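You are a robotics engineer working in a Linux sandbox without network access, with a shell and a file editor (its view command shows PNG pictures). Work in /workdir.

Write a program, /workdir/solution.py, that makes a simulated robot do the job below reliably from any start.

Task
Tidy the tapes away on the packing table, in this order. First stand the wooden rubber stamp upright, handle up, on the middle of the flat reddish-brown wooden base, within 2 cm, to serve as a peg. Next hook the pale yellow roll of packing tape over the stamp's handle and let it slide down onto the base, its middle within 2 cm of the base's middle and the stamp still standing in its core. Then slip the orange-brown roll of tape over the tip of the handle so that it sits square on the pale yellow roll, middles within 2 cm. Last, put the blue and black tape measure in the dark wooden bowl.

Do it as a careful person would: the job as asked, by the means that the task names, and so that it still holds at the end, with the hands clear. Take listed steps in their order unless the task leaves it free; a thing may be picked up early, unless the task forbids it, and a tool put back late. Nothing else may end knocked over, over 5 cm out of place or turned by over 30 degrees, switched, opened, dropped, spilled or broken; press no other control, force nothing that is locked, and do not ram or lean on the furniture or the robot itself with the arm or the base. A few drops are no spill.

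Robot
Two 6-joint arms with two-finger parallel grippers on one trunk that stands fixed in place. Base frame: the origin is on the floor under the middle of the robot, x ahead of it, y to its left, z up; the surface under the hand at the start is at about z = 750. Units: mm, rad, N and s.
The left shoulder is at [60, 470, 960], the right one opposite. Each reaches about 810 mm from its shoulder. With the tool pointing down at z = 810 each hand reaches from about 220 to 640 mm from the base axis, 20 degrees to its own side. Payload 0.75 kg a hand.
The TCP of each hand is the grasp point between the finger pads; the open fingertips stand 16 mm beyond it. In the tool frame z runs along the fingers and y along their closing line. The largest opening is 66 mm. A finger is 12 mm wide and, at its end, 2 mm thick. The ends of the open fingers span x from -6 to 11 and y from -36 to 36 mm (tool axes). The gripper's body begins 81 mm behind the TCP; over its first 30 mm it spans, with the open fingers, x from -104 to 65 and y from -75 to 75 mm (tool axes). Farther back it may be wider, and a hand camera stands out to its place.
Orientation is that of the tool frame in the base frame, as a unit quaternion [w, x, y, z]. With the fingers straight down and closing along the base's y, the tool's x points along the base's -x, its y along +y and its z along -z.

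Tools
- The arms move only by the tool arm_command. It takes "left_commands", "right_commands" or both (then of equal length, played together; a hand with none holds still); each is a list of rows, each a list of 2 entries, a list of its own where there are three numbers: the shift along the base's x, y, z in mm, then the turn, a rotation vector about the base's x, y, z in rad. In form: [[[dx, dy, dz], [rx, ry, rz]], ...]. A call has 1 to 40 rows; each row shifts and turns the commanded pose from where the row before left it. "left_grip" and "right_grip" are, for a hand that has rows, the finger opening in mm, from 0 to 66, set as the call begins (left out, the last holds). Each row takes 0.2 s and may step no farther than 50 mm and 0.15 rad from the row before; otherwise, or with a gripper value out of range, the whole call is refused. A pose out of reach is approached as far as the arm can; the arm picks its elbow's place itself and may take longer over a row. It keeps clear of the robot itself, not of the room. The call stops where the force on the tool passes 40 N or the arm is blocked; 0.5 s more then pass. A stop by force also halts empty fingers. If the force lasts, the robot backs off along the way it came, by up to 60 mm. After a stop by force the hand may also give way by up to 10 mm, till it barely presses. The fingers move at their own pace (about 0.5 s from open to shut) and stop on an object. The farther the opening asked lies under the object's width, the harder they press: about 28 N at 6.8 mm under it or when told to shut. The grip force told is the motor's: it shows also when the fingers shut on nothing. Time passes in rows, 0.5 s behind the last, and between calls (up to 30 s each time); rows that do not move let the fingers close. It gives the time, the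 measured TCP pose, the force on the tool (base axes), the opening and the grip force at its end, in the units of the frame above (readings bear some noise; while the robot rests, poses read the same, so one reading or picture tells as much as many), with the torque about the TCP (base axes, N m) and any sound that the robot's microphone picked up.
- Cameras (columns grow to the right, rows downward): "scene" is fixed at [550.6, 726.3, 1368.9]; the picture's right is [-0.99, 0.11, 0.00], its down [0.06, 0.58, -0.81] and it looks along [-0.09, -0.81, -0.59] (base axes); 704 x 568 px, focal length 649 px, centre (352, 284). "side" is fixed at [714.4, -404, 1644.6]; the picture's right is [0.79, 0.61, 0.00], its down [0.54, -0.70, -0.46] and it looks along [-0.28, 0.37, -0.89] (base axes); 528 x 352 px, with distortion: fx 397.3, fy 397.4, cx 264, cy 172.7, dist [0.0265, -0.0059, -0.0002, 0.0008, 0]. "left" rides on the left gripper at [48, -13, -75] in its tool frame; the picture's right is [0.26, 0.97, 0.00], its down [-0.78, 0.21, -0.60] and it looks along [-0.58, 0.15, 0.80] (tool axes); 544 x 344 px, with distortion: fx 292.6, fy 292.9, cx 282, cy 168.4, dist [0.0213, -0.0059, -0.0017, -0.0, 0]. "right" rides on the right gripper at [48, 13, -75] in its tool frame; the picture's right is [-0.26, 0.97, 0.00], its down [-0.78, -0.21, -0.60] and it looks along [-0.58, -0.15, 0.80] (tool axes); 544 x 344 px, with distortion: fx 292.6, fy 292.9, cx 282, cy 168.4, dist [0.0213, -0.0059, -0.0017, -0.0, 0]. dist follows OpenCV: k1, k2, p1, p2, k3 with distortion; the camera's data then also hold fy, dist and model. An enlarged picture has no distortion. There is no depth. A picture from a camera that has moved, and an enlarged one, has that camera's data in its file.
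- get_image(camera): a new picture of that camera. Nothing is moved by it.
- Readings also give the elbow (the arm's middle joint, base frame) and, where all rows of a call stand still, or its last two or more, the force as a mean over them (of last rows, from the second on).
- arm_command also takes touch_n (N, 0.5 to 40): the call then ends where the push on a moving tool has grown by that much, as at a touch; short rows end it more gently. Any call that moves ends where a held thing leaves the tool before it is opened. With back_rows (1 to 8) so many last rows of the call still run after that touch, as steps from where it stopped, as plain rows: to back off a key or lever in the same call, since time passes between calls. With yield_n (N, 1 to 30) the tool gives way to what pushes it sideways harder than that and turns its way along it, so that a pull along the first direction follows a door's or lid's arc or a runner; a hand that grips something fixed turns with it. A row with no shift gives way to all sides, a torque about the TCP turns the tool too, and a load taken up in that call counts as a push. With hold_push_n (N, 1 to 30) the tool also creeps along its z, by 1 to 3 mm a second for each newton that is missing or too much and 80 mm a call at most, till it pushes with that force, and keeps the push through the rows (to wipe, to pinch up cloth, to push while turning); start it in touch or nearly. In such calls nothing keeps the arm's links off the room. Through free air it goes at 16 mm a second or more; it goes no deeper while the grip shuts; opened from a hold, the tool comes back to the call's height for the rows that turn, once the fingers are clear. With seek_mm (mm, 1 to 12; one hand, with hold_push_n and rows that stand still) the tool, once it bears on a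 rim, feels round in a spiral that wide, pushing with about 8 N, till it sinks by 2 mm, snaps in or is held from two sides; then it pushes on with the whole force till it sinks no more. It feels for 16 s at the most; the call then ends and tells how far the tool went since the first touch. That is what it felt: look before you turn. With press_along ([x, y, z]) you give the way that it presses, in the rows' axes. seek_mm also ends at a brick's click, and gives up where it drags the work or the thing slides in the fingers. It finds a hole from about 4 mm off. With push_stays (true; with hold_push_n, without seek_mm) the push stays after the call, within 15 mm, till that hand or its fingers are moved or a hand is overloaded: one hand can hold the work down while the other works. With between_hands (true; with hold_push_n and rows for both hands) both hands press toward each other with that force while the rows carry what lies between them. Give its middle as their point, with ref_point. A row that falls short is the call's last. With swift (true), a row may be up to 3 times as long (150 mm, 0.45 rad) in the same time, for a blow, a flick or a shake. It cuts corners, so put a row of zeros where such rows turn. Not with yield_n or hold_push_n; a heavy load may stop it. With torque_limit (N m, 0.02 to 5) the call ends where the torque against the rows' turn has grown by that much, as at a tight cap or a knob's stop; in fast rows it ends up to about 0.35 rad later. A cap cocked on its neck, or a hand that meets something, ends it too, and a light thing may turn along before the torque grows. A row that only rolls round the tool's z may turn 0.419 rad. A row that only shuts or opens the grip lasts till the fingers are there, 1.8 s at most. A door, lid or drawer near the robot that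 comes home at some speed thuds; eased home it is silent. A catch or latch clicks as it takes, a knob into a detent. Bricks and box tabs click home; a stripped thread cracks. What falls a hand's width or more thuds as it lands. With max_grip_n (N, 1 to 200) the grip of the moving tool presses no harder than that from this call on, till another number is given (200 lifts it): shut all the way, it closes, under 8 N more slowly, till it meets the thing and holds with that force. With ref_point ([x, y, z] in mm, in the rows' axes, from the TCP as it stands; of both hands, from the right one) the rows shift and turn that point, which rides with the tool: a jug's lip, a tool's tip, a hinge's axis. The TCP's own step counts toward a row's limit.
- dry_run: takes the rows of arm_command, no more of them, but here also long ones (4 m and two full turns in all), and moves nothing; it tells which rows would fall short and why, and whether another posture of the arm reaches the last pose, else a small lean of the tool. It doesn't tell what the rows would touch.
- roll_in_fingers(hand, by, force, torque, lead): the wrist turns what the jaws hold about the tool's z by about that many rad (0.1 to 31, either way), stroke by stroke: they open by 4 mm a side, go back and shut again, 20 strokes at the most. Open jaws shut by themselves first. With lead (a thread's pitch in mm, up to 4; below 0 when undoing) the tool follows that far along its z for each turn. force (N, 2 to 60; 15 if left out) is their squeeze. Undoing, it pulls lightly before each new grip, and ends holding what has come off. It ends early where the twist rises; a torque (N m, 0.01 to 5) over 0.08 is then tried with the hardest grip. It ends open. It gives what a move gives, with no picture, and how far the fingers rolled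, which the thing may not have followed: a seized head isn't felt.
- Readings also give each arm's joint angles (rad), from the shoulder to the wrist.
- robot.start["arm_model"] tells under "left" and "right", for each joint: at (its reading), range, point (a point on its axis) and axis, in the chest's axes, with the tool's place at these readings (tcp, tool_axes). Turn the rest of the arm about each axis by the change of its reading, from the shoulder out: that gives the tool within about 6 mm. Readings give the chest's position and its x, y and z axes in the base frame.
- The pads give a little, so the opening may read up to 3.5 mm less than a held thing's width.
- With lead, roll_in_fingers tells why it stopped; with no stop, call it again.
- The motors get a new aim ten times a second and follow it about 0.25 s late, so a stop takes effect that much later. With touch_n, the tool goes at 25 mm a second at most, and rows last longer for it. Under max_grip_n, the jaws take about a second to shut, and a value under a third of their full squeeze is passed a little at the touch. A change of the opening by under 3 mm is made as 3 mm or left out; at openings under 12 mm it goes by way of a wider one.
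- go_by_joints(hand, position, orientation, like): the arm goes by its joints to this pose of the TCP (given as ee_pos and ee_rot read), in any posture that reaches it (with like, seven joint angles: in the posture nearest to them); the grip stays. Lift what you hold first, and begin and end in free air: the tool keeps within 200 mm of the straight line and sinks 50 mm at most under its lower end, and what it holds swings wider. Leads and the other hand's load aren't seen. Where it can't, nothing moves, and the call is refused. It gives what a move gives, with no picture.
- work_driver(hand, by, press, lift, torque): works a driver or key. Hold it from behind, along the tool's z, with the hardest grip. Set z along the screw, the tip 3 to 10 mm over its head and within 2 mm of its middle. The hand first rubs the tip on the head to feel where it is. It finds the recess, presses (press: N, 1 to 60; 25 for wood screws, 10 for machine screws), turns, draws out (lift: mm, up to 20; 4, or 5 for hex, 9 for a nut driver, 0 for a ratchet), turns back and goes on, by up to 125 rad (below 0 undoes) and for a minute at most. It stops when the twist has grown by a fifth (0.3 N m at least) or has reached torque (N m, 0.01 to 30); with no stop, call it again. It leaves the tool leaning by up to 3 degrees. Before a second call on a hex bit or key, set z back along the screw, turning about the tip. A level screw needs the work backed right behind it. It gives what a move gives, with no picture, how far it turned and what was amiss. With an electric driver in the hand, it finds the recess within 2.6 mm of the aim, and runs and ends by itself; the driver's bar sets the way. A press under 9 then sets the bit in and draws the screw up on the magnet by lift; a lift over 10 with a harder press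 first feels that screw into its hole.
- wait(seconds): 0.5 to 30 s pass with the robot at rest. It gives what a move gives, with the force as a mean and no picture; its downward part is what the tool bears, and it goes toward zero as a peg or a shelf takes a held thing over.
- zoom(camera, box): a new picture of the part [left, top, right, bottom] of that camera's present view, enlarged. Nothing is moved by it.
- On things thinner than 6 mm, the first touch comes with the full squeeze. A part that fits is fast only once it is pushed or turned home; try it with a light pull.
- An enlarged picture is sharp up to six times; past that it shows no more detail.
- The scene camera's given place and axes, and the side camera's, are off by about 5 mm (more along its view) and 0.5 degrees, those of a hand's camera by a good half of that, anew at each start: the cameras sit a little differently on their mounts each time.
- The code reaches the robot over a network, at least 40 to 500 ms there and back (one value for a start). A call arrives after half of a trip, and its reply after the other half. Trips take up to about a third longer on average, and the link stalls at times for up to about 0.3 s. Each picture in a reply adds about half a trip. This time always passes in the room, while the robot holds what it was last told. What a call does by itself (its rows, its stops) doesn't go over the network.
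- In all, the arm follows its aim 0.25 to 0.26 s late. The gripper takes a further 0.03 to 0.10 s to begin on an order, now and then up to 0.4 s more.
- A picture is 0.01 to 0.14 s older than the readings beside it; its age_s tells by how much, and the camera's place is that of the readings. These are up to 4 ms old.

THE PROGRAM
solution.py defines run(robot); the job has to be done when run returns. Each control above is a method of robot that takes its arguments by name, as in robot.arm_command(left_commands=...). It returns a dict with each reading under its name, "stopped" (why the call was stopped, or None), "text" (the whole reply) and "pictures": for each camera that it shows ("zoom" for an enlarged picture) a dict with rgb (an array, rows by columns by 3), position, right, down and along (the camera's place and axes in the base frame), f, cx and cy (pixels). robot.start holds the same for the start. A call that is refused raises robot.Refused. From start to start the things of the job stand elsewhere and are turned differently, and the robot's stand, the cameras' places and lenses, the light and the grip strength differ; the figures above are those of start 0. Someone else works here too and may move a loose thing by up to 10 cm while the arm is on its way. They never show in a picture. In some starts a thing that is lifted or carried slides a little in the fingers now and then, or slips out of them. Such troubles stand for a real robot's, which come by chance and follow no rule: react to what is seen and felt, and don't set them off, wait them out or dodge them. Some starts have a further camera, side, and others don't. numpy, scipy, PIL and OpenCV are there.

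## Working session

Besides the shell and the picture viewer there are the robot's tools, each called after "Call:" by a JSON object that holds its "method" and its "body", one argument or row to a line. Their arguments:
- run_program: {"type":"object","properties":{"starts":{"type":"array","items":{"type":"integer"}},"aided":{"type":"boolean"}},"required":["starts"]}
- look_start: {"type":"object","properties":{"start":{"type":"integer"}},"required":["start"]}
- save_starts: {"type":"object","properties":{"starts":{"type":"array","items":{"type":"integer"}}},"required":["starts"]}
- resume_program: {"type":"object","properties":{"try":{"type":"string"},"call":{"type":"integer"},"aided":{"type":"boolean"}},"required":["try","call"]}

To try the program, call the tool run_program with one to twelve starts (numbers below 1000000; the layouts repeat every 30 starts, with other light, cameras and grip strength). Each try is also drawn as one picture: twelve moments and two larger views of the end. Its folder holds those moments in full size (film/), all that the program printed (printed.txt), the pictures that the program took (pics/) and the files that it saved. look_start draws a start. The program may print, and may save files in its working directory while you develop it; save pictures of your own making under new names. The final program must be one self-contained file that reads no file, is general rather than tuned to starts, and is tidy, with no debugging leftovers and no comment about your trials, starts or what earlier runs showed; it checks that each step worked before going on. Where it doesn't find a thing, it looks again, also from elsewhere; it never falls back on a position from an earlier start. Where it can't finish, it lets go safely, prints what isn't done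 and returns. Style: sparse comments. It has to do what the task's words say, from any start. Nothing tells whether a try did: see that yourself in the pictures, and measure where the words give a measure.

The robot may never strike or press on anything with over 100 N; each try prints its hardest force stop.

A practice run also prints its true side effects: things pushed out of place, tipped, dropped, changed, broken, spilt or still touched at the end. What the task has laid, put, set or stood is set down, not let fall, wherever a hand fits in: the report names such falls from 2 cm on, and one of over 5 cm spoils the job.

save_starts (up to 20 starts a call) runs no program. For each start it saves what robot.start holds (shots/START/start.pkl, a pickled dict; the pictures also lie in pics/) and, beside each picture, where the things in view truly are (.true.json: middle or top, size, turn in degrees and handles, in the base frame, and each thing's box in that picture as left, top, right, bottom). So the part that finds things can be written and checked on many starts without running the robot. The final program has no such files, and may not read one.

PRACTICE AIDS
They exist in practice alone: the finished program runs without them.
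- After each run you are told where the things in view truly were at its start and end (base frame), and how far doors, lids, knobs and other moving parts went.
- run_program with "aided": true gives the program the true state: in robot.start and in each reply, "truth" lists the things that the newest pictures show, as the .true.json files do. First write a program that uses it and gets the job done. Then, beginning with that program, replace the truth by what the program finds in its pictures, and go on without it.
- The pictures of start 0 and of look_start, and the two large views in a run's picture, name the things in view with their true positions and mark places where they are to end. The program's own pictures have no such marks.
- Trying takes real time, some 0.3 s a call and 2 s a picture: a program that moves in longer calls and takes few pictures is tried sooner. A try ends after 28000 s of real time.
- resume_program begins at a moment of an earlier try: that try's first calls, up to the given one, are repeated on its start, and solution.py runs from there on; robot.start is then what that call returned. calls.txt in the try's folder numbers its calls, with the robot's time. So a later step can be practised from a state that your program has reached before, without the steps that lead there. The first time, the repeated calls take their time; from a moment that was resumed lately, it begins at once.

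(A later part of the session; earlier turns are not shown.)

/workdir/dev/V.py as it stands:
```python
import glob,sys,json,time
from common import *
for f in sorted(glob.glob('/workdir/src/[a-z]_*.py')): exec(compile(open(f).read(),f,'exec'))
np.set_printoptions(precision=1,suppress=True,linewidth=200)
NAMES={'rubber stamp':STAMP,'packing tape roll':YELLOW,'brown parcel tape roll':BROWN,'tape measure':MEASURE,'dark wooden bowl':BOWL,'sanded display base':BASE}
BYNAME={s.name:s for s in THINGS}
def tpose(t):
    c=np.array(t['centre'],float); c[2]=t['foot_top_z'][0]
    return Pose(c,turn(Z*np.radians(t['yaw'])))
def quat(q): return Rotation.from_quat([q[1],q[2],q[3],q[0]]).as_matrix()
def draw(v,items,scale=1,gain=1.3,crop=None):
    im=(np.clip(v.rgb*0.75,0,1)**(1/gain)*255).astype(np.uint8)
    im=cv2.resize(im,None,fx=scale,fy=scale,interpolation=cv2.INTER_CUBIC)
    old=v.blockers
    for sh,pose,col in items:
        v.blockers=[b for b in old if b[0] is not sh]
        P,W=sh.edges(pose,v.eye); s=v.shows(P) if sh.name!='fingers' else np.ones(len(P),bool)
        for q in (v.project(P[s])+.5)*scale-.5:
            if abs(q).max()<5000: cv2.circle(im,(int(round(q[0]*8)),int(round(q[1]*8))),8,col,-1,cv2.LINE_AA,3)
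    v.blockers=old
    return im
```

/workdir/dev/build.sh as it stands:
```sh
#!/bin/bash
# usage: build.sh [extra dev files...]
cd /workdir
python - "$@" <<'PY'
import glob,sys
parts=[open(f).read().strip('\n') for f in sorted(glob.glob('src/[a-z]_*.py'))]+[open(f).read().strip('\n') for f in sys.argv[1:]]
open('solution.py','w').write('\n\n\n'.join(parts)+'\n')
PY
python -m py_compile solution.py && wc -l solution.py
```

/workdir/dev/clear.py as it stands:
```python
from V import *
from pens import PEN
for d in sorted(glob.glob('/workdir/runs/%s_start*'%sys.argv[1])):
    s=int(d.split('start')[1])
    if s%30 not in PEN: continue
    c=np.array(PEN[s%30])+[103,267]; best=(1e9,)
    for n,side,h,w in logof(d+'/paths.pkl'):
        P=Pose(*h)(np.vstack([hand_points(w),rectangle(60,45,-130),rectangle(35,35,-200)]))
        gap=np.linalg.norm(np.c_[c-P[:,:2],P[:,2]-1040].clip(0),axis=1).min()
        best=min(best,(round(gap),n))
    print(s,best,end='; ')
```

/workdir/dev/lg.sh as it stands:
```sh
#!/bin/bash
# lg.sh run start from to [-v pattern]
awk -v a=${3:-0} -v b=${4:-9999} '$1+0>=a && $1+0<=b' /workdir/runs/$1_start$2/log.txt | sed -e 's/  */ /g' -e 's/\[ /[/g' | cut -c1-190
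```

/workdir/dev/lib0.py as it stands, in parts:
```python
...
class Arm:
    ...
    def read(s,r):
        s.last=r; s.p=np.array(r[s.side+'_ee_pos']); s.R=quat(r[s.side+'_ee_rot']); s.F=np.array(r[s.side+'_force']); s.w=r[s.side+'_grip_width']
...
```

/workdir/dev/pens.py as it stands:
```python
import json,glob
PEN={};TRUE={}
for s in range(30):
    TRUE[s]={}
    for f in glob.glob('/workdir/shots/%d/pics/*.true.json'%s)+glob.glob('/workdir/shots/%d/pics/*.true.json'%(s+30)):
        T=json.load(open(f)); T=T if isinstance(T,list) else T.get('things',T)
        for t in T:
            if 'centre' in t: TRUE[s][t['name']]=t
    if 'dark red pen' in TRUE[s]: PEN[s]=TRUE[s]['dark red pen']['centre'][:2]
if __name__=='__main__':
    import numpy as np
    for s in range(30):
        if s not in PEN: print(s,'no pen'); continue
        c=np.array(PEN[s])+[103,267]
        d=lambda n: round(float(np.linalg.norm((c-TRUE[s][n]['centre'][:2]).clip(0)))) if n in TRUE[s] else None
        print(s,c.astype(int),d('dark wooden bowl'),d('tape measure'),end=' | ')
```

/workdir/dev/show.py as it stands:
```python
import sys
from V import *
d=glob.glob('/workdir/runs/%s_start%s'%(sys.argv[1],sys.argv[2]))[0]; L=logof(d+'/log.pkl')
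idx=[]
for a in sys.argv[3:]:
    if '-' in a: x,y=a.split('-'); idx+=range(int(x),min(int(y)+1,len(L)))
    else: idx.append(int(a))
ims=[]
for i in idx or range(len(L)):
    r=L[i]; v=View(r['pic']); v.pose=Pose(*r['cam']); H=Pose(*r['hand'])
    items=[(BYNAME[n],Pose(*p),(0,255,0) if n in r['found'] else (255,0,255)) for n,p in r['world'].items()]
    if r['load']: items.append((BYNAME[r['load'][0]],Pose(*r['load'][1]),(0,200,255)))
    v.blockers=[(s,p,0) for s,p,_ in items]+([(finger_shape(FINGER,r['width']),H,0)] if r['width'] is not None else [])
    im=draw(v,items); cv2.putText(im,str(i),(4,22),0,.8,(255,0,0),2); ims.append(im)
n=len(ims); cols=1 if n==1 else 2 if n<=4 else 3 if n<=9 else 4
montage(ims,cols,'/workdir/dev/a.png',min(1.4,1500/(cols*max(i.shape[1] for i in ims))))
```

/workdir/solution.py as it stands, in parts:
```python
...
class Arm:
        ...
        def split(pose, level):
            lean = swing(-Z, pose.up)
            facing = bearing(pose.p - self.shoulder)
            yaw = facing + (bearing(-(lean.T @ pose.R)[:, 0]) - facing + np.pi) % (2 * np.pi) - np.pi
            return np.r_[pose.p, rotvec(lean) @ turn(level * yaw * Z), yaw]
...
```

View /workdir/runs/021_start144/film.png

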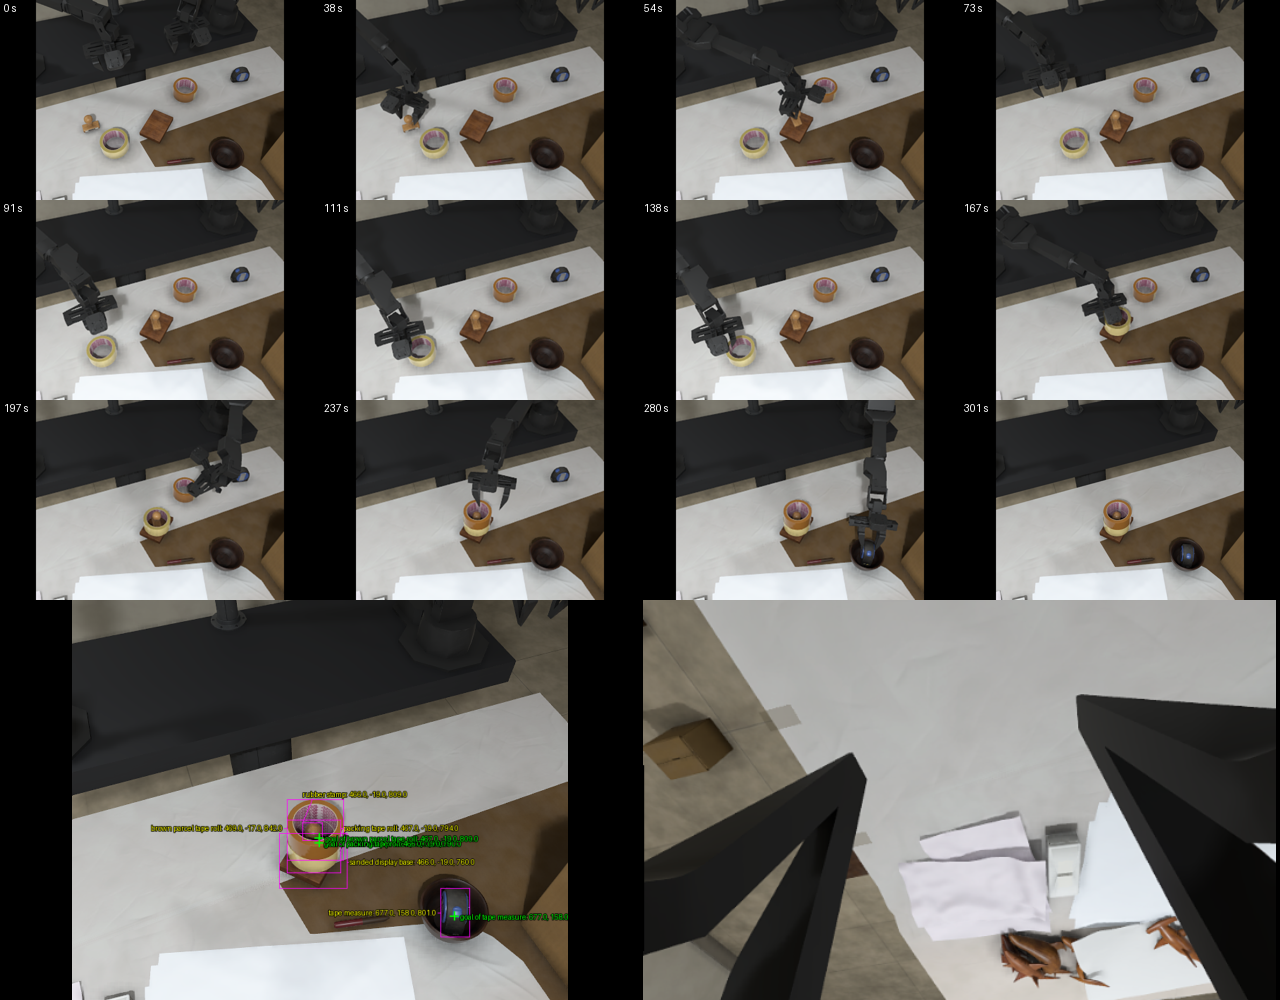

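```bash
cd /workdir/dev; OMP_NUM_THREADS=1 python show.py 021 157 10-13; ./lg.sh 021 144 36 56 | cut -c1-170
```

```text
036 #9 yello 0.91/0.89/0.35 | dtilt [0.3 0.1 -0.2] doff [1.8 0.5 0.7]
037 mv r 5 [-4 2 -35] -> [496.1 -227.6 793.6] F [3 2 7] w 34.8 
038 mv r 3 [0 0 0] -> [496.2 -227.6 793.1] F [4 3 9] w 11.1 
039 mv r 5 [7 5 53] -> [495.9 -226.3 817.6] F [-1 0 -12] w 11.1 
039 TRUE yello [490, -188, 799] yaw 147 tilt 1 foot 774
040 #10 | dtilt [0. 0. 0.] doff [0. 0. 0.]
040 load [5.5 43.5 17.4] d [-0.5 -0.4 -1.3] tilt 1.4 0.80/0.82/0.18
040 PLACE right stamp
041 mv r 7 [-3 -2 101] -> [498.1 -224.7 910.3] F [0 1 0] w 0.0 stopped in row 6 (right hand): the held thing left the tool; the commanded pose is now the measured one
041 TRUE yello [505, -238, 774] yaw 145 tilt 0 foot 750
041 TROUBLE the right arm stopped in row 6 (right hand): the held thing left the tool; the commanded pose is now the measured one
041 RECOVER
042 mv r 3 [0 0 0] -> [498.2 -224.9 910.3] F [4 3 1] w 12.0 
042 FIND yellow roll
043 hunt yello 0.7326086064193317 yello [500 -250 774]
043 #11 yello 0.83/0.87/0.57 | dtilt [0.2 0.1 0. ] doff [0.2 -0.1 -0.5]
043 PICK yellow roll
044 mv r 3 [0 0 0] -> [497.7 -224.3 910.1] F [1 0 0] w 66.0 
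045 mv r 10 [-153 -20 -33] -> [346.3 -246.2 874.8] F [12 10 -3] w 66.0 
046 #12 yello 0.76/0.98/1.00 | dtilt [-0.4 -0.2 -0.3] doff [-2.5 -0.4 -0.4]
047 mv r 3 [0 0 0] -> [345.8 -246.2 874.8] F [10 8 -4] w 35.1 
048 mv r 11 [166 -33 -38] -> [508.7 -277.6 844. ] F [-14 -7 1] w 35.1 
049 mv r 2 [1 0 -15] -> [510.3 -279.3 829.4] F [-10 -6 5] w 35.1 
050 #13 yello 0.91/0.81/0.34 | dtilt [0.1 0.3 -0.1] doff [2.1 -0.8 0.1]
051 mv r 5 [-8 -1 -39] -> [506. -279.2 793.6] F [2 0 6] w 35.1 
052 mv r 3 [0 0 0] -> [506.1 -279.2 792.6] F [5 2 8] w 11.7 
052 TRUE yello [505, -240, 774] yaw 145 tilt 0 foot 750
053 mv r 5 [8 4 51] -> [506.9 -278.4 820.5] F [5 2 0] w 0.0 stopped in row 5 (right hand): the held thing left the tool; the commanded pose is now the measured one
053 TRUE yello [502, -240, 774] yaw 147 tilt 0 foot 750
053 TROUBLE the right arm stopped in row 5 (right hand): the held thing left the tool; the commanded pose is now the measured one
053 RECOVER
054 mv r 3 [0 0 0] -> [506.8 -278.5 820.4] F [5 2 1] w 12.0 
055 mv r 2 [4 2 18] -> [505.5 -278.1 822.4] F [0 -1 -10] w 12.0 
055 FIND yellow roll
056 hunt yello 0
056 #14 NO-yello | dtilt [0. 0. 0.] doff [0. 0. 0.]
```

View /workdir/dev/a.png

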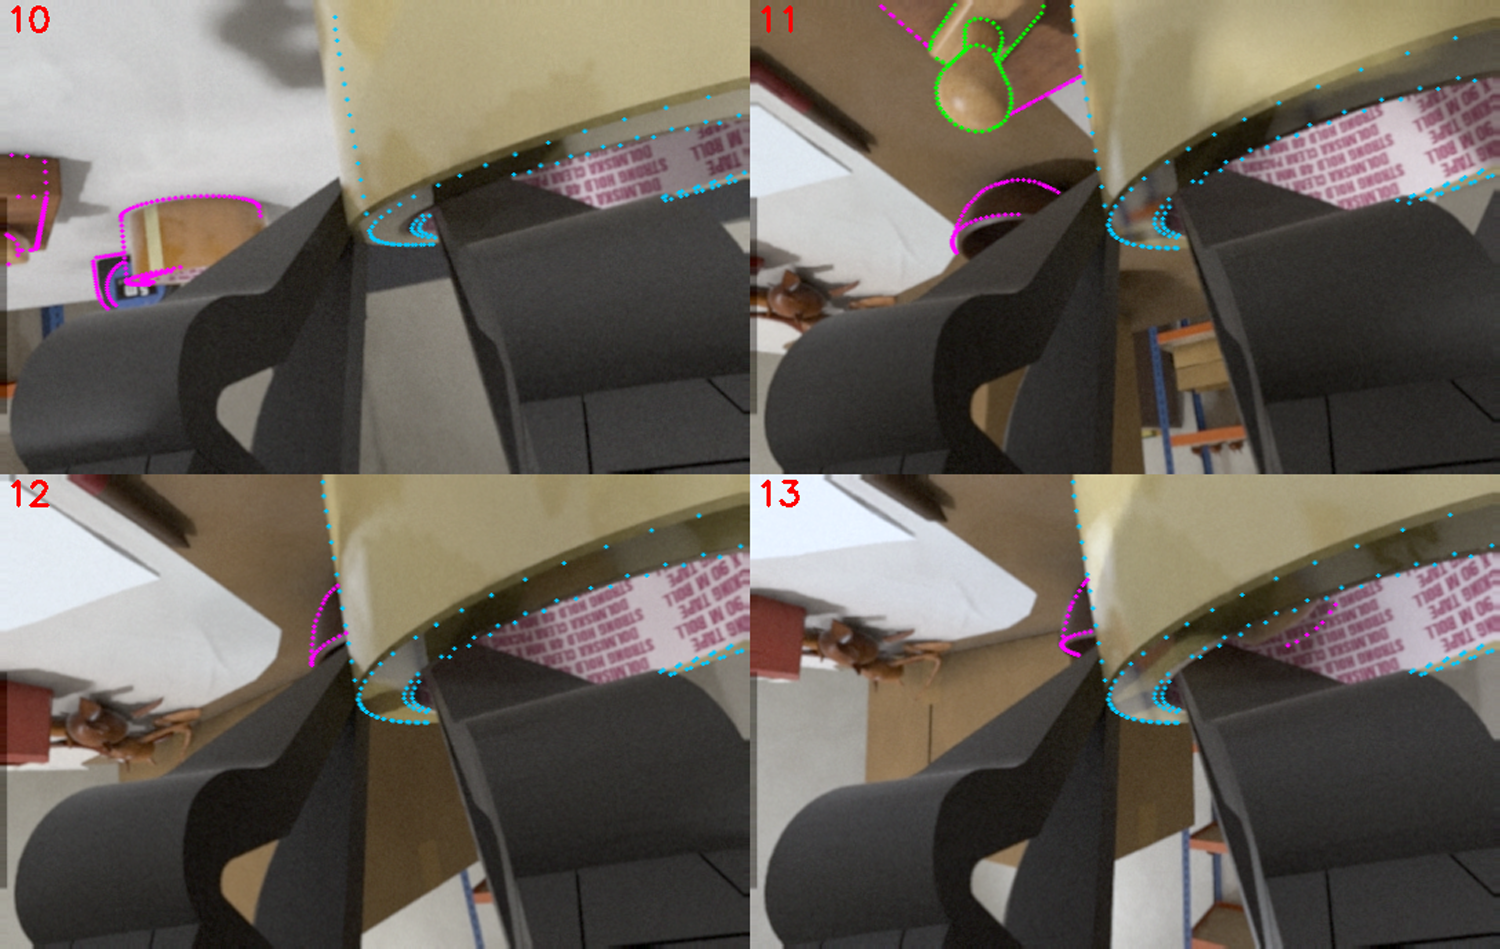

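```bash
cd /workdir; ls runs/021_start157 runs/021_start157/* | head -40
```

```text
runs/021_start157/calls.txt
runs/021_start157/film.png
runs/021_start157/log.pkl
runs/021_start157/log.txt
runs/021_start157/paths.pkl
runs/021_start157/printed.txt
runs/021_start157/solution.py

runs/021_start157:
calls.txt
film
film.png
log.pkl
log.txt
paths.pkl
pics
printed.txt
solution.py

runs/021_start157/film:
00_0s.png
01_38s.png
02_55s.png
03_71s.png
04_91s.png
05_108s.png
06_124s.png
07_151s.png
08_184s.png
09_217s.png
10_243s.png
11_260s.png

runs/021_start157/pics:
000_left.json
000_left.png
000_right.json
000_right.png
000_scene.json
000_scene.png
```

Call:
{"method": "run_program", "body": {
  "starts": [211,213,214,215,216,218,219,220,221,222,223,224],
  "aided": true
}}

```text
start 211: the program ran to its end; ended at 252 s after 122 calls; force stops 0; side effects: none; picture: runs/022_start211/film.png
truly, at the start (base frame, mm): rubber stamp middle [418.0, -377.0, 789.0], turned 90.0 degrees; sanded display base middle [407.0, -30.0, 760.0], turned -19.0 degrees; packing tape roll middle [374.0, -263.0, 774.0], turned 107.0 degrees; brown parcel tape roll middle [336.0, 137.0, 774.0], turned -85.0 degrees; tape measure middle [403.0, 398.0, 783.0], turned -152.0 degrees; wood bowl top [580.0, 150.0, 757.0], turned -99.0 degrees; dark wooden bowl middle [580.0, 150.0, 778.0], turned -99.0 degrees; dark red pen middle [577.0, 13.0, 757.0], turned 78.0 degrees
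truly, at the end (base frame, mm): rubber stamp middle [409.0, -28.0, 809.0], turned -165.0 degrees; sanded display base middle [407.0, -30.0, 760.0], turned -19.0 degrees; packing tape roll middle [407.0, -24.0, 794.0], turned 56.0 degrees; brown parcel tape roll middle [407.0, -19.0, 842.0], turned -10.0 degrees; tape measure middle [573.0, 154.0, 801.0], turned -2.0 degrees; wood bowl top [574.0, 154.0, 757.0], turned -101.0 degrees
All done.

start 213: the program ran to its end; ended at 281 s after 129 calls; force stops 0; side effects: none; picture: runs/022_start213/film.png
truly, at the start (base frame, mm): rubber stamp middle [299.0, -281.0, 789.0], turned 90.0 degrees; sanded display base middle [365.0, 40.0, 760.0], turned 80.0 degrees; packing tape roll middle [384.0, -105.0, 774.0], turned -165.0 degrees; brown parcel tape roll middle [340.0, 188.0, 774.0], turned 40.0 degrees; tape measure middle [304.0, 328.0, 783.0], turned -7.0 degrees; wood bowl top [447.0, 403.0, 757.0], turned 175.0 degrees; dark red pen middle [527.0, 63.0, 757.0], turned 78.0 degrees; white wrapping sheet middle [647.0, -119.0, 751.0], its own corners [[717.0, -358.0, 751.0], [836.0, 45.0, 751.0], [577.0, 121.0, 752.0], [458.0, -282.0, 750.0]], 100% lying open; white wrapping sheet middle [656.0, -128.0, 751.0], its own corners [[736.0, -364.0, 751.0], [838.0, 43.0, 751.0], [576.0, 109.0, 751.0], [474.0, -299.0, 750.0]], 100% lying open; white wrapping sheet middle [665.0, -122.0, 750.0], its own corners [[756.0, -354.0, 750.0], [839.0, 57.0, 750.0], [574.0, 111.0, 750.0], [491.0, -301.0, 750.0]], 100% lying open; dark wooden bowl middle [447.0, 403.0, 778.0], turned 175.0 degrees; carving wrapped in paper middle [575.0, -363.0, 766.0], turned 174.0 degrees; white wrapping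 sheet middle [672.0, -128.0, 750.0], its own corners [[773.0, -356.0, 750.0], [838.0, 59.0, 750.0], [571.0, 101.0, 750.0], [506.0, -314.0, 750.0]], 100% lying open
truly, at the end (base frame, mm): rubber stamp middle [365.0, 40.0, 809.0], turned 16.0 degrees; sanded display base middle [365.0, 40.0, 760.0], turned 80.0 degrees; packing tape roll middle [367.0, 39.0, 794.0], turned 161.0 degrees; brown parcel tape roll middle [367.0, 43.0, 842.0], turned 77.0 degrees; tape measure middle [447.0, 403.0, 801.0], turned -6.0 degrees; wood bowl top [447.0, 403.0, 757.0], turned 174.0 degrees; dark wooden bowl middle [447.0, 403.0, 778.0], turned 174.0 degrees; pale pink wrapping sheet middle [582.0, -480.0, 755.0], its own corners [[703.0, -549.0, 751.0], [693.0, -392.0, 763.0], [463.0, -411.0, 758.0], [473.0, -565.0, 756.0]], 100% lying open; carving wrapped in paper middle [575.0, -363.0, 766.0], turned 174.0 degrees; pale pink wrapping sheet middle [604.0, -510.0, 764.0], its own corners [[669.0, -635.0, 764.0], [695.0, -406.0, 776.0], [538.0, -388.0, 781.0], [513.0, -615.0, 750.0]], 100% lying open
Trying again: the brown roll is not where it was.
All done.

start 214: the program ran to its end; ended at 255 s after 122 calls; force stops 0; side effects: none; picture: runs/022_start214/film.png
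truly, at the start (base frame, mm): rubber stamp middle [364.0, -389.0, 789.0], turned 90.0 degrees; sanded display base middle [429.0, -21.0, 760.0], turned -75.0 degrees; packing tape roll middle [329.0, -177.0, 774.0], turned -89.0 degrees; brown parcel tape roll middle [359.0, 129.0, 774.0], turned -135.0 degrees; tape measure middle [467.0, 369.0, 783.0], turned -172.0 degrees; wood bowl top [555.0, 258.0, 757.0], turned -72.0 degrees; dark wooden bowl middle [555.0, 258.0, 778.0], turned -72.0 degrees; dark red pen middle [577.0, 13.0, 757.0], turned 78.0 degrees; carving wrapped in paper middle [624.0, -414.0, 766.0], turned 174.0 degrees; white wrapping sheet middle [697.0, -169.0, 751.0], its own corners [[767.0, -409.0, 751.0], [886.0, -6.0, 751.0], [627.0, 71.0, 752.0], [508.0, -332.0, 750.0]], 100% lying open; white wrapping sheet middle [706.0, -178.0, 751.0], its own corners [[786.0, -414.0, 751.0], [888.0, -7.0, 751.0], [626.0, 58.0, 751.0], [524.0, -349.0, 750.0]], 100% lying open
truly, at the end (base frame, mm): rubber stamp middle [435.0, -17.0, 809.0], turned -165.0 degrees; sanded display base middle [429.0, -21.0, 760.0], turned -75.0 degrees; packing tape roll middle [436.0, -14.0, 794.0], turned -177.0 degrees; brown parcel tape roll middle [436.0, -14.0, 842.0], turned -12.0 degrees; tape measure middle [553.0, 257.0, 801.0], turned 24.0 degrees; wood bowl top [553.0, 258.0, 757.0], turned -74.0 degrees; carving wrapped in paper middle [624.0, -414.0, 766.0], turned 174.0 degrees; dark wooden bowl middle [553.0, 258.0, 778.0], turned -74.0 degrees
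All done.

start 215: the program ran to its end; ended at 294 s after 137 calls; force stops 0; side effects: none; picture: runs/022_start215/film.png
truly, at the start (base frame, mm): rubber stamp middle [425.0, -349.0, 789.0], turned 90.0 degrees; sanded display base middle [473.0, -58.0, 760.0], turned -81.0 degrees; packing tape roll middle [369.0, -189.0, 774.0], turned -101.0 degrees; brown parcel tape roll middle [421.0, 81.0, 774.0], turned -5.0 degrees; tape measure middle [340.0, 365.0, 783.0], turned -71.0 degrees; wood bowl top [520.0, 305.0, 757.0], turned -15.0 degrees; dark wooden bowl middle [520.0, 305.0, 778.0], turned -15.0 degrees; dark red pen middle [627.0, 13.0, 757.0], turned 78.0 degrees
truly, at the end (base frame, mm): rubber stamp middle [477.0, -59.0, 809.0], turned -179.0 degrees; sanded display base middle [473.0, -58.0, 760.0], turned -81.0 degrees; packing tape roll middle [479.0, -62.0, 794.0], turned 171.0 degrees; brown parcel tape roll middle [477.0, -49.0, 842.0], turned 97.0 degrees; tape measure middle [520.0, 305.0, 801.0], turned -131.0 degrees; wood bowl top [520.0, 305.0, 757.0], turned -15.0 degrees; dark wooden bowl middle [520.0, 305.0, 778.0], turned -15.0 degrees
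Trying again: the brown roll has been lost from sight.
All done.

start 216: the program ran to its end; ended at 265 s after 126 calls; force stops 0; side effects: none; picture: runs/022_start216/film.png
truly, at the start (base frame, mm): rubber stamp middle [520.0, -360.0, 789.0], turned 90.0 degrees; sanded display base middle [394.0, -91.0, 760.0], turned 146.0 degrees; packing tape roll middle [470.0, -230.0, 774.0], turned 90.0 degrees; brown parcel tape roll middle [348.0, 159.0, 774.0], turned 23.0 degrees; tape measure middle [596.0, 283.0, 783.0], turned 47.0 degrees; wood bowl top [610.0, 99.0, 757.0], turned -11.0 degrees; dark wooden bowl middle [610.0, 99.0, 778.0], turned -11.0 degrees; dark red pen middle [627.0, -37.0, 757.0], turned 78.0 degrees
truly, at the end (base frame, mm): rubber stamp middle [394.0, -89.0, 809.0], turned 75.0 degrees; sanded display base middle [394.0, -91.0, 760.0], turned 146.0 degrees; packing tape roll middle [395.0, -86.0, 794.0], turned 68.0 degrees; brown parcel tape roll middle [395.0, -86.0, 842.0], turned 137.0 degrees; tape measure middle [609.0, 100.0, 802.0], turned -28.0 degrees; wood bowl top [610.0, 99.0, 757.0], turned -11.0 degrees
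All done.

start 218: the program ran to its end; ended at 239 s after 122 calls; force stops 0; side effects: none; picture: runs/022_start218/film.png
truly, at the start (base frame, mm): rubber stamp middle [510.0, -419.0, 789.0], turned 90.0 degrees; sanded display base middle [366.0, -1.0, 760.0], turned -68.0 degrees; packing tape roll middle [391.0, -182.0, 774.0], turned 60.0 degrees; brown parcel tape roll middle [361.0, 199.0, 774.0], turned -90.0 degrees; tape measure middle [501.0, 419.0, 783.0], turned -176.0 degrees; wood bowl top [559.0, 283.0, 757.0], turned -31.0 degrees; dark wooden bowl middle [559.0, 283.0, 778.0], turned -31.0 degrees
truly, at the end (base frame, mm): rubber stamp middle [365.0, -1.0, 809.0], turned 106.0 degrees; sanded display base middle [366.0, -1.0, 760.0], turned -68.0 degrees; packing tape roll middle [365.0, 2.0, 794.0], turned 30.0 degrees; brown parcel tape roll middle [361.0, 3.0, 842.0], turned -24.0 degrees; tape measure middle [559.0, 283.0, 801.0], turned 95.0 degrees; wood bowl top [559.0, 283.0, 757.0], turned -31.0 degrees; dark wooden bowl middle [559.0, 283.0, 778.0], turned -31.0 degrees
All done.

start 219: the program ran to its end; ended at 234 s after 117 calls; force stops 0; side effects: none; picture: runs/022_start219/film.png
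truly, at the start (base frame, mm): rubber stamp middle [457.0, -352.0, 789.0], turned 90.0 degrees; sanded display base middle [422.0, -95.0, 760.0], turned 63.0 degrees; packing tape roll middle [355.0, -289.0, 774.0], turned 125.0 degrees; brown parcel tape roll middle [314.0, 42.0, 774.0], turned 180.0 degrees; tape measure middle [303.0, 215.0, 783.0], turned -40.0 degrees; wood bowl top [482.0, 297.0, 757.0], turned -10.0 degrees; dark wooden bowl middle [482.0, 297.0, 778.0], turned -10.0 degrees; carving wrapped in paper middle [624.0, -414.0, 766.0], turned 174.0 degrees; dark red pen middle [577.0, 13.0, 757.0], turned 78.0 degrees; white wrapping sheet middle [697.0, -169.0, 751.0], its own corners [[767.0, -409.0, 751.0], [886.0, -6.0, 751.0], [627.0, 71.0, 752.0], [508.0, -332.0, 750.0]], 100% lying open; white wrapping sheet middle [706.0, -178.0, 751.0], its own corners [[786.0, -414.0, 751.0], [888.0, -7.0, 751.0], [626.0, 58.0, 751.0], [524.0, -349.0, 750.0]], 100% lying open; white wrapping sheet middle [715.0, -172.0, 750.0], its own corners [[805.0, -405.0, 750.0], [889.0, 7.0, 750.0], [625.0, 61.0, 750.0], [541.0, -351.0, 750.0]], 100% lying open; white wrapping sheet middle [722.0, -178.0, 750.0], its own corners [[822.0, -407.0, 750.0], [888.0, 8.0, 750.0], [622.0, 51.0, 750.0], [556.0, -364.0, 750.0]], 100% lying open; pale pink wrapping sheet middle [632.0, -530.0, 755.0], its own corners [[753.0, -599.0, 751.0], [743.0, -443.0, 763.0], [512.0, -461.0, 758.0], [522.0, -615.0, 756.0]], 100% lying open
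truly, at the end (base frame, mm): rubber stamp middle [419.0, -90.0, 809.0], turned 64.0 degrees; sanded display base middle [422.0, -95.0, 760.0], turned 63.0 degrees; packing tape roll middle [425.0, -94.0, 794.0], turned 59.0 degrees; brown parcel tape roll middle [425.0, -94.0, 842.0], turned -163.0 degrees; tape measure middle [482.0, 297.0, 801.0], turned -56.0 degrees; wood bowl top [482.0, 297.0, 757.0], turned -10.0 degrees; dark wooden bowl middle [482.0, 297.0, 778.0], turned -10.0 degrees; carving wrapped in paper middle [624.0, -414.0, 766.0], turned 174.0 degrees
All done.

start 220: the program ran to its end; ended at 306 s after 134 calls; force stops 0; side effects: none; picture: runs/022_start220/film.png
truly, at the start (base frame, mm): rubber stamp middle [484.0, -366.0, 789.0], turned 90.0 degrees; sanded display base middle [411.0, -6.0, 760.0], turned 85.0 degrees; packing tape roll middle [327.0, -130.0, 774.0], turned -169.0 degrees; brown parcel tape roll middle [377.0, 171.0, 774.0], turned -152.0 degrees; tape measure middle [333.0, 340.0, 783.0], turned -108.0 degrees; wood bowl top [558.0, 230.0, 757.0], turned 160.0 degrees; dark wooden bowl middle [558.0, 230.0, 778.0], turned 160.0 degrees; dark red pen middle [577.0, 13.0, 757.0], turned 78.0 degrees
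truly, at the end (base frame, mm): rubber stamp middle [416.0, -4.0, 809.0], turned 61.0 degrees; sanded display base middle [411.0, -6.0, 760.0], turned 85.0 degrees; packing tape roll middle [419.0, -4.0, 794.0], turned 115.0 degrees; brown parcel tape roll middle [418.0, -2.0, 842.0], turned -70.0 degrees; tape measure middle [560.0, 230.0, 801.0], turned -155.0 degrees; wood bowl top [560.0, 230.0, 757.0], turned 160.0 degrees
Trying again: the left arm stopped in row 5 (left hand): the held thing left the tool; the commanded pose is now the measured one.
All done.

start 221: the program ran to its end; ended at 282 s after 118 calls; force stops 0; side effects: none; picture: runs/022_start221/film.png
truly, at the start (base frame, mm): rubber stamp middle [448.0, -274.0, 789.0], turned 90.0 degrees; sanded display base middle [425.0, -20.0, 760.0], turned -130.0 degrees; packing tape roll middle [411.0, -158.0, 774.0], turned -89.0 degrees; brown parcel tape roll middle [427.0, 128.0, 774.0], turned 76.0 degrees; tape measure middle [465.0, 364.0, 783.0], turned 66.0 degrees; wood bowl top [578.0, 342.0, 757.0], turned 85.0 degrees; dark red pen middle [577.0, 63.0, 757.0], turned 78.0 degrees; white wrapping sheet middle [697.0, -119.0, 751.0], its own corners [[767.0, -359.0, 751.0], [886.0, 44.0, 751.0], [627.0, 121.0, 752.0], [508.0, -282.0, 750.0]], 100% lying open; white wrapping sheet middle [706.0, -128.0, 751.0], its own corners [[786.0, -364.0, 751.0], [888.0, 43.0, 751.0], [626.0, 108.0, 751.0], [524.0, -299.0, 750.0]], 100% lying open; carving wrapped in paper middle [624.0, -364.0, 766.0], turned 174.0 degrees; white wrapping sheet middle [715.0, -122.0, 750.0], its own corners [[805.0, -355.0, 750.0], [889.0, 57.0, 750.0], [625.0, 111.0, 750.0],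 [541.0, -301.0, 750.0]], 100% lying open
truly, at the end (base frame, mm): rubber stamp middle [429.0, -19.0, 809.0], turned 46.0 degrees; sanded display base middle [425.0, -20.0, 760.0], turned -130.0 degrees; packing tape roll middle [431.0, -21.0, 794.0], turned -135.0 degrees; brown parcel tape roll middle [429.0, -19.0, 842.0], turned 160.0 degrees; tape measure middle [577.0, 341.0, 801.0], turned 36.0 degrees; wood bowl top [577.0, 341.0, 757.0], turned 87.0 degrees; dark wooden bowl middle [577.0, 341.0, 778.0], turned 87.0 degrees
All done.

start 222: the program ran to its end; ended at 319 s after 138 calls; force stops 0; side effects: none; picture: runs/022_start222/film.png
truly, at the start (base frame, mm): rubber stamp middle [367.0, -271.0, 789.0], turned 90.0 degrees; sanded display base middle [436.0, -34.0, 760.0], turned -25.0 degrees; packing tape roll middle [496.0, -214.0, 774.0], turned 103.0 degrees; brown parcel tape roll middle [408.0, 121.0, 774.0], turned -84.0 degrees; tape measure middle [409.0, 405.0, 783.0], turned -44.0 degrees; wood bowl top [468.0, 264.0, 757.0], turned -93.0 degrees; dark wooden bowl middle [468.0, 264.0, 778.0], turned -93.0 degrees; dark red pen middle [627.0, 13.0, 757.0], turned 78.0 degrees
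truly, at the end (base frame, mm): rubber stamp middle [438.0, -35.0, 809.0], turned 179.0 degrees; sanded display base middle [436.0, -34.0, 760.0], turned -25.0 degrees; packing tape roll middle [440.0, -32.0, 794.0], turned 99.0 degrees; brown parcel tape roll middle [438.0, -37.0, 842.0], turned -74.0 degrees; tape measure middle [468.0, 264.0, 801.0], turned -31.0 degrees; wood bowl top [468.0, 264.0, 757.0], turned -93.0 degrees; dark wooden bowl middle [468.0, 264.0, 778.0], turned -93.0 degrees
Trying again: the brown roll has been lost from sight.
All done.

start 223: the program ran to its end; ended at 275 s after 118 calls; force stops 0; side effects: none; picture: runs/022_start223/film.png
truly, at the start (base frame, mm): rubber stamp middle [327.0, -337.0, 789.0], turned 90.0 degrees; sanded display base middle [389.0, -8.0, 760.0], turned -84.0 degrees; packing tape roll middle [386.0, -129.0, 774.0], turned 11.0 degrees; brown parcel tape roll middle [326.0, 129.0, 774.0], turned -140.0 degrees; tape measure middle [296.0, 378.0, 783.0], turned -162.0 degrees; wood bowl top [561.0, 415.0, 757.0], turned -26.0 degrees; dark red pen middle [577.0, 63.0, 757.0], turned 78.0 degrees; dark wooden bowl middle [561.0, 415.0, 778.0], turned -26.0 degrees
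truly, at the end (base frame, mm): rubber stamp middle [395.0, -9.0, 809.0], turned 31.0 degrees; sanded display base middle [389.0, -8.0, 760.0], turned -84.0 degrees; packing tape roll middle [398.0, -8.0, 794.0], turned -35.0 degrees; brown parcel tape roll middle [398.0, -7.0, 842.0], turned -74.0 degrees; tape measure middle [558.0, 416.0, 801.0], turned -39.0 degrees; wood bowl top [558.0, 416.0, 757.0], turned -26.0 degrees; dark wooden bowl middle [558.0, 416.0, 778.0], turned -26.0 degrees
All done.

start 224: the program ran to its end; ended at 285 s after 116 calls; force stops 0; side effects: none; picture: runs/022_start224/film.png
truly, at the start (base frame, mm): rubber stamp middle [413.0, -346.0, 789.0], turned 90.0 degrees; sanded display base middle [389.0, -95.0, 760.0], turned 0.0 degrees; packing tape roll middle [395.0, -227.0, 774.0], turned 88.0 degrees; brown parcel tape roll middle [334.0, 125.0, 774.0], turned 136.0 degrees; tape measure middle [414.0, 287.0, 783.0], turned 119.0 degrees; wood bowl top [599.0, 309.0, 757.0], turned -15.0 degrees
truly, at the end (base frame, mm): rubber stamp middle [389.0, -95.0, 809.0], turned 120.0 degrees; sanded display base middle [389.0, -95.0, 760.0], turned 0.0 degrees; packing tape roll middle [393.0, -93.0, 794.0], turned 64.0 degrees; brown parcel tape roll middle [392.0, -92.0, 842.0], turned -117.0 degrees; tape measure middle [600.0, 308.0, 801.0], turned 32.0 degrees; wood bowl top [600.0, 308.0, 757.0], turned -16.0 degrees; dark wooden bowl middle [600.0, 308.0, 778.0], turned -16.0 degrees
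All done.
```

```bash
cd /workdir/dev; ./lg.sh 022 215 55 108 | grep -v ' mv ' | cut -c1-170; OMP_NUM_THREADS=1 python clear.py 022
```

```text
055 TRUE stamp [476, -59, 809] yaw -179 tilt 0 foot 770
055 TRUE yello [480, -58, 798] yaw 171 tilt 1 foot 774
056 TRUE yello [479, -58, 794] yaw 171 tilt 0 foot 770
059 INSPECT yellow roll
064 #14 base 0.87/0.32/0.57 stamp 0.80/0.77/0.65 yello 0.83/0.91/0.66 | dtilt [-0.2 0.2 0.2] doff [-1.2 1.4 -1.7]
064 world base [482 -46 760] bowl [526 304 778] brown [429 93 774] tape [349 376 784] stamp [485 -47 809] yello [488 -46 794]
064 PICK brown roll
068 #15 brown 0.80/0.82/1.00 yello 0.83/0.90/0.30 | dtilt [-0.2 0.2 0.5] doff [-1. 0.4 1. ]
070 TRUE brown [393, 138, 774] yaw -7 tilt 0 foot 750
072 hunt brown 0 brown [430 93 774]
072 #16 NO-brown | dtilt [0. 0. 0.] doff [0. 0. 0.]
072 TROUBLE the brown roll has been lost from sight
072 RECOVER
074 FIND brown roll
075 hunt brown 0
075 #17 yello 0.96/0.94/0.20 NO-brown | dtilt [-0.7 0.1 0.3] doff [1.4 -1.6 -0.4]
079 hunt brown 0.7826274713062847 brown [400 136 774]
079 #18 brown 0.89/0.77/1.00 | dtilt [-0.8 0.3 0.1] doff [4.6 -0.3 -2.4]
079 PICK brown roll
082 #19 brown 0.79/0.83/0.80 | dtilt [-0.1 0. 1.5] doff [5.2 -3.2 5.2]
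086 #20 brown 0.90/0.83/0.29 | dtilt [0. -0.2 0.2] doff [0.1 1.6 -0.3]
088 TRUE brown [397, 140, 775] yaw -13 tilt 1 foot 750
089 TRUE brown [397, 141, 801] yaw -13 tilt 1 foot 775
090 #21 | dtilt [0. 0. 0.] doff [0. 0. 0.]
090 load [13.3 -42.4 9.4] d [2.7 1.5 -3.1] tilt 1.4 0.88/0.47/0.27
090 PLACE left yellow roll
091 TRUE brown [399, 139, 912] yaw -13 tilt 2 foot 886
092 TRUE brown [334, -96, 900] yaw 98 tilt 2 foot 874
093 TRUE brown [336, -99, 878] yaw 99 tilt 1 foot 853
094 #22 yello 0.87/0.95/0.46 | dtilt [-0.3 0. 3.2] doff [1. 9.4 -6.2]
094 load [13.1 -42.4 9.2] d [-0.2 -0.1 -0.2] tilt 0.8 0.92/0.61/0.27 REL dist 151 err [-8.6 -4.8 1.3] true tilt 1
095 TRUE brown [337, -100, 894] yaw 99 tilt 1 foot 868
096 TRUE brown [475, -48, 905] yaw 95 tilt 1 foot 880
097 TRUE brown [478, -46, 894] yaw 95 tilt 1 foot 869
098 #23 | dtilt [0. 0. 0.] doff [0. 0. 0.]
098 load [12.8 -42.6 9.4] d [-0.3 -0.1 0.2] tilt 0.7 0.81/0.62/0.26
099 TRUE brown [475, -44, 852] yaw 95 tilt 0 foot 828
100 #24 | dtilt [0. 0. 0.] doff [0. 0. 0.]
100 load [12.7 -42.3 9.8] d [-0.1 0.3 0.4] tilt 0.4 0.89/0.67/0.27
101 TRUE brown [477, -46, 842] yaw 96 tilt 1 foot 818
103 TRUE yello [479, -62, 794] yaw 171 tilt 0 foot 770
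103 TRUE brown [477, -50, 842] yaw 96 tilt 0 foot 818
104 INSPECT brown roll
107 #25 base 0.83/0.23/0.55 brown 0.87/0.90/0.95 | dtilt [0.1 0.2 -2.7] doff [-2.1 4.1 0.5]
107 world base [482 -47 760] bowl [526 304 778] tape [349 376 784] stamp [485 -47 809] yello [488 -47 794] brown [486 -39 842]
107 PICK tape measure
211 (103, 103); 213 (53, 119); 214 (82, 119); 215 (112, 84); 216 (87, 108); 218 (99, 107); 219 (111, 104); 220 (87, 119); 221 (35, 113); 222 (171, 125); 223 (45, 115); 224 (72, 113); 
```

```bash
cd /workdir/runs; for f in $(grep -l "left the tool" */log.txt); do grep -q DROP $f && tag=D || tag=; awk -v f=${f%/*}$tag '/ PICK /{p=$3} / mv /{ if ($0 ~ /left the tool/) {s=$0; gsub(/  +/," ",s); sub(/F \[.*stopped/,"",s); sub(/\(.*/,"",s); print f,p,"moves since grip",n+1,s} if ($4==3 && $0 ~ /\[0 0 0\]/) n=0; else n++}' $f; done | cut -c1-150
```

```text
015_start4 brown moves since grip 2 075 mv l 7 [ -2 2 105] -> [406. 119.9 923.5]  in row 7 
016_start10 tape moves since grip 2 105 mv l 4 [ 0 0 55] -> [335.9 342.8 883.1]  in row 4 
016_start10 tape moves since grip 2 119 mv l 5 [ 0 0 62] -> [339.2 341.1 889.9]  in row 5 
017_start13D stamp moves since grip 1 034 mv r 5 [ 7 6 53] -> [386.4 -68.7 815.2]  in row 5 
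018_start14D tape moves since grip 3 218 mv l 17 [108 17 -9] -> [490.2 294.8 900.3]  in row 11 
018_start5D yellow moves since grip 1 084 mv r 5 [ 4 4 50] -> [ 465.2 -146.1 828.2]  in row 5 
018_start5D yellow moves since grip 2 158 mv r 6 [-2 -1 92] -> [ 333.8 -224.5 920.4]  in row 6 
018_start5D tape moves since grip 2 256 mv l 5 [-1 0 67] -> [343.7 358.7 888.7]  in row 5 
019_start10 yellow moves since grip 2 036 mv r 7 [ -2 -2 100] -> [ 376. -125.4 922.7]  in row 7 
019_start10 tape moves since grip 2 265 mv l 5 [-1 0 60] -> [333.5 337.7 887.6]  in row 5 
019_start14 brown moves since grip 2 181 mv r 7 [ -1 -1 105] -> [440.3 137.2 917.8]  in row 7 
019_start4 yellow moves since grip 2 043 mv r 7 [ -1 -1 100] -> [ 308.3 -223.6 920.4]  in row 7 
020_start146 tape moves since grip 2 115 mv l 5 [-2 0 68] -> [512.6 394.8 893.7]  in row 5 
020_start33D yellow moves since grip 2 041 mv r 7 [ -2 -2 102] -> [ 422. -121.4 889.3]  in row 5 
021_start144 yellow moves since grip 2 041 mv r 7 [ -3 -2 101] -> [ 498.1 -224.7 910.3]  in row 6 
021_start144 yellow moves since grip 1 053 mv r 5 [ 8 4 51] -> [ 506.9 -278.4 820.5]  in row 5 
022_start220 tape moves since grip 2 102 mv l 5 [-1 0 60] -> [337.7 334.6 886.4]  in row 5 
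```

```bash
cd /workdir/dev; ./build.sh; python - <<'E'
import ast,re,collections
src=open('/workdir/solution.py').read(); t=ast.parse(src)
words=collections.Counter(re.findall(r'[A-Za-z_]\w*',src))
for n in ast.walk(t):
    if isinstance(n,(ast.FunctionDef,ast.ClassDef)) and words[n.name]<2: print('unused',n.name)
    if isinstance(n,ast.Name) and isinstance(n.ctx,ast.Store) and words[n.id]<2: print('once',n.id,n.lineno)
    if isinstance(n,ast.Attribute) and isinstance(n.ctx,ast.Store) and words[n.attr]<2: print('attr',n.attr)
    if isinstance(n,ast.FunctionDef):
        loads={m.id for m in ast.walk(n) if isinstance(m,ast.Name) and isinstance(m.ctx,ast.Load)}
        for a in n.args.args:
            if a.arg not in loads and a.arg!='self': print('arg',n.name,a.arg)
        for m in ast.walk(n):
            if isinstance(m,ast.Name) and isinstance(m.ctx,ast.Store) and m.id not in loads and m.id!='_': print('local',n.name,m.id)
for i,l in enumerate(src.split('\n'),1):
    if len(l)>120: print(i,len(l),l.strip()[:60])
print(sum('#' in l for l in src.split('\n')), sum('"""' in l for l in src.split('\n')))
E
python -m pyflakes ../solution.py 2>&1 | head -3; python -m pycodestyle --max-line-length=120 ../solution.py 2>&1 | head
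```

```text
1445 solution.py
unused run
unused __call__
unused __matmul__
unused __missing__
455 121 self.outline = np.average(np.minimum(1.3 * clarity, 1) / (1 
1221 121 if shape is STAMP and roll in self.scene and apart(self.scen
1367 122 if not (to_seat and (shape not in ROLLS or upright(pose, 0.4
24 66
python3.13: No module named pyflakes
python3.13: No module named pycodestyle
```

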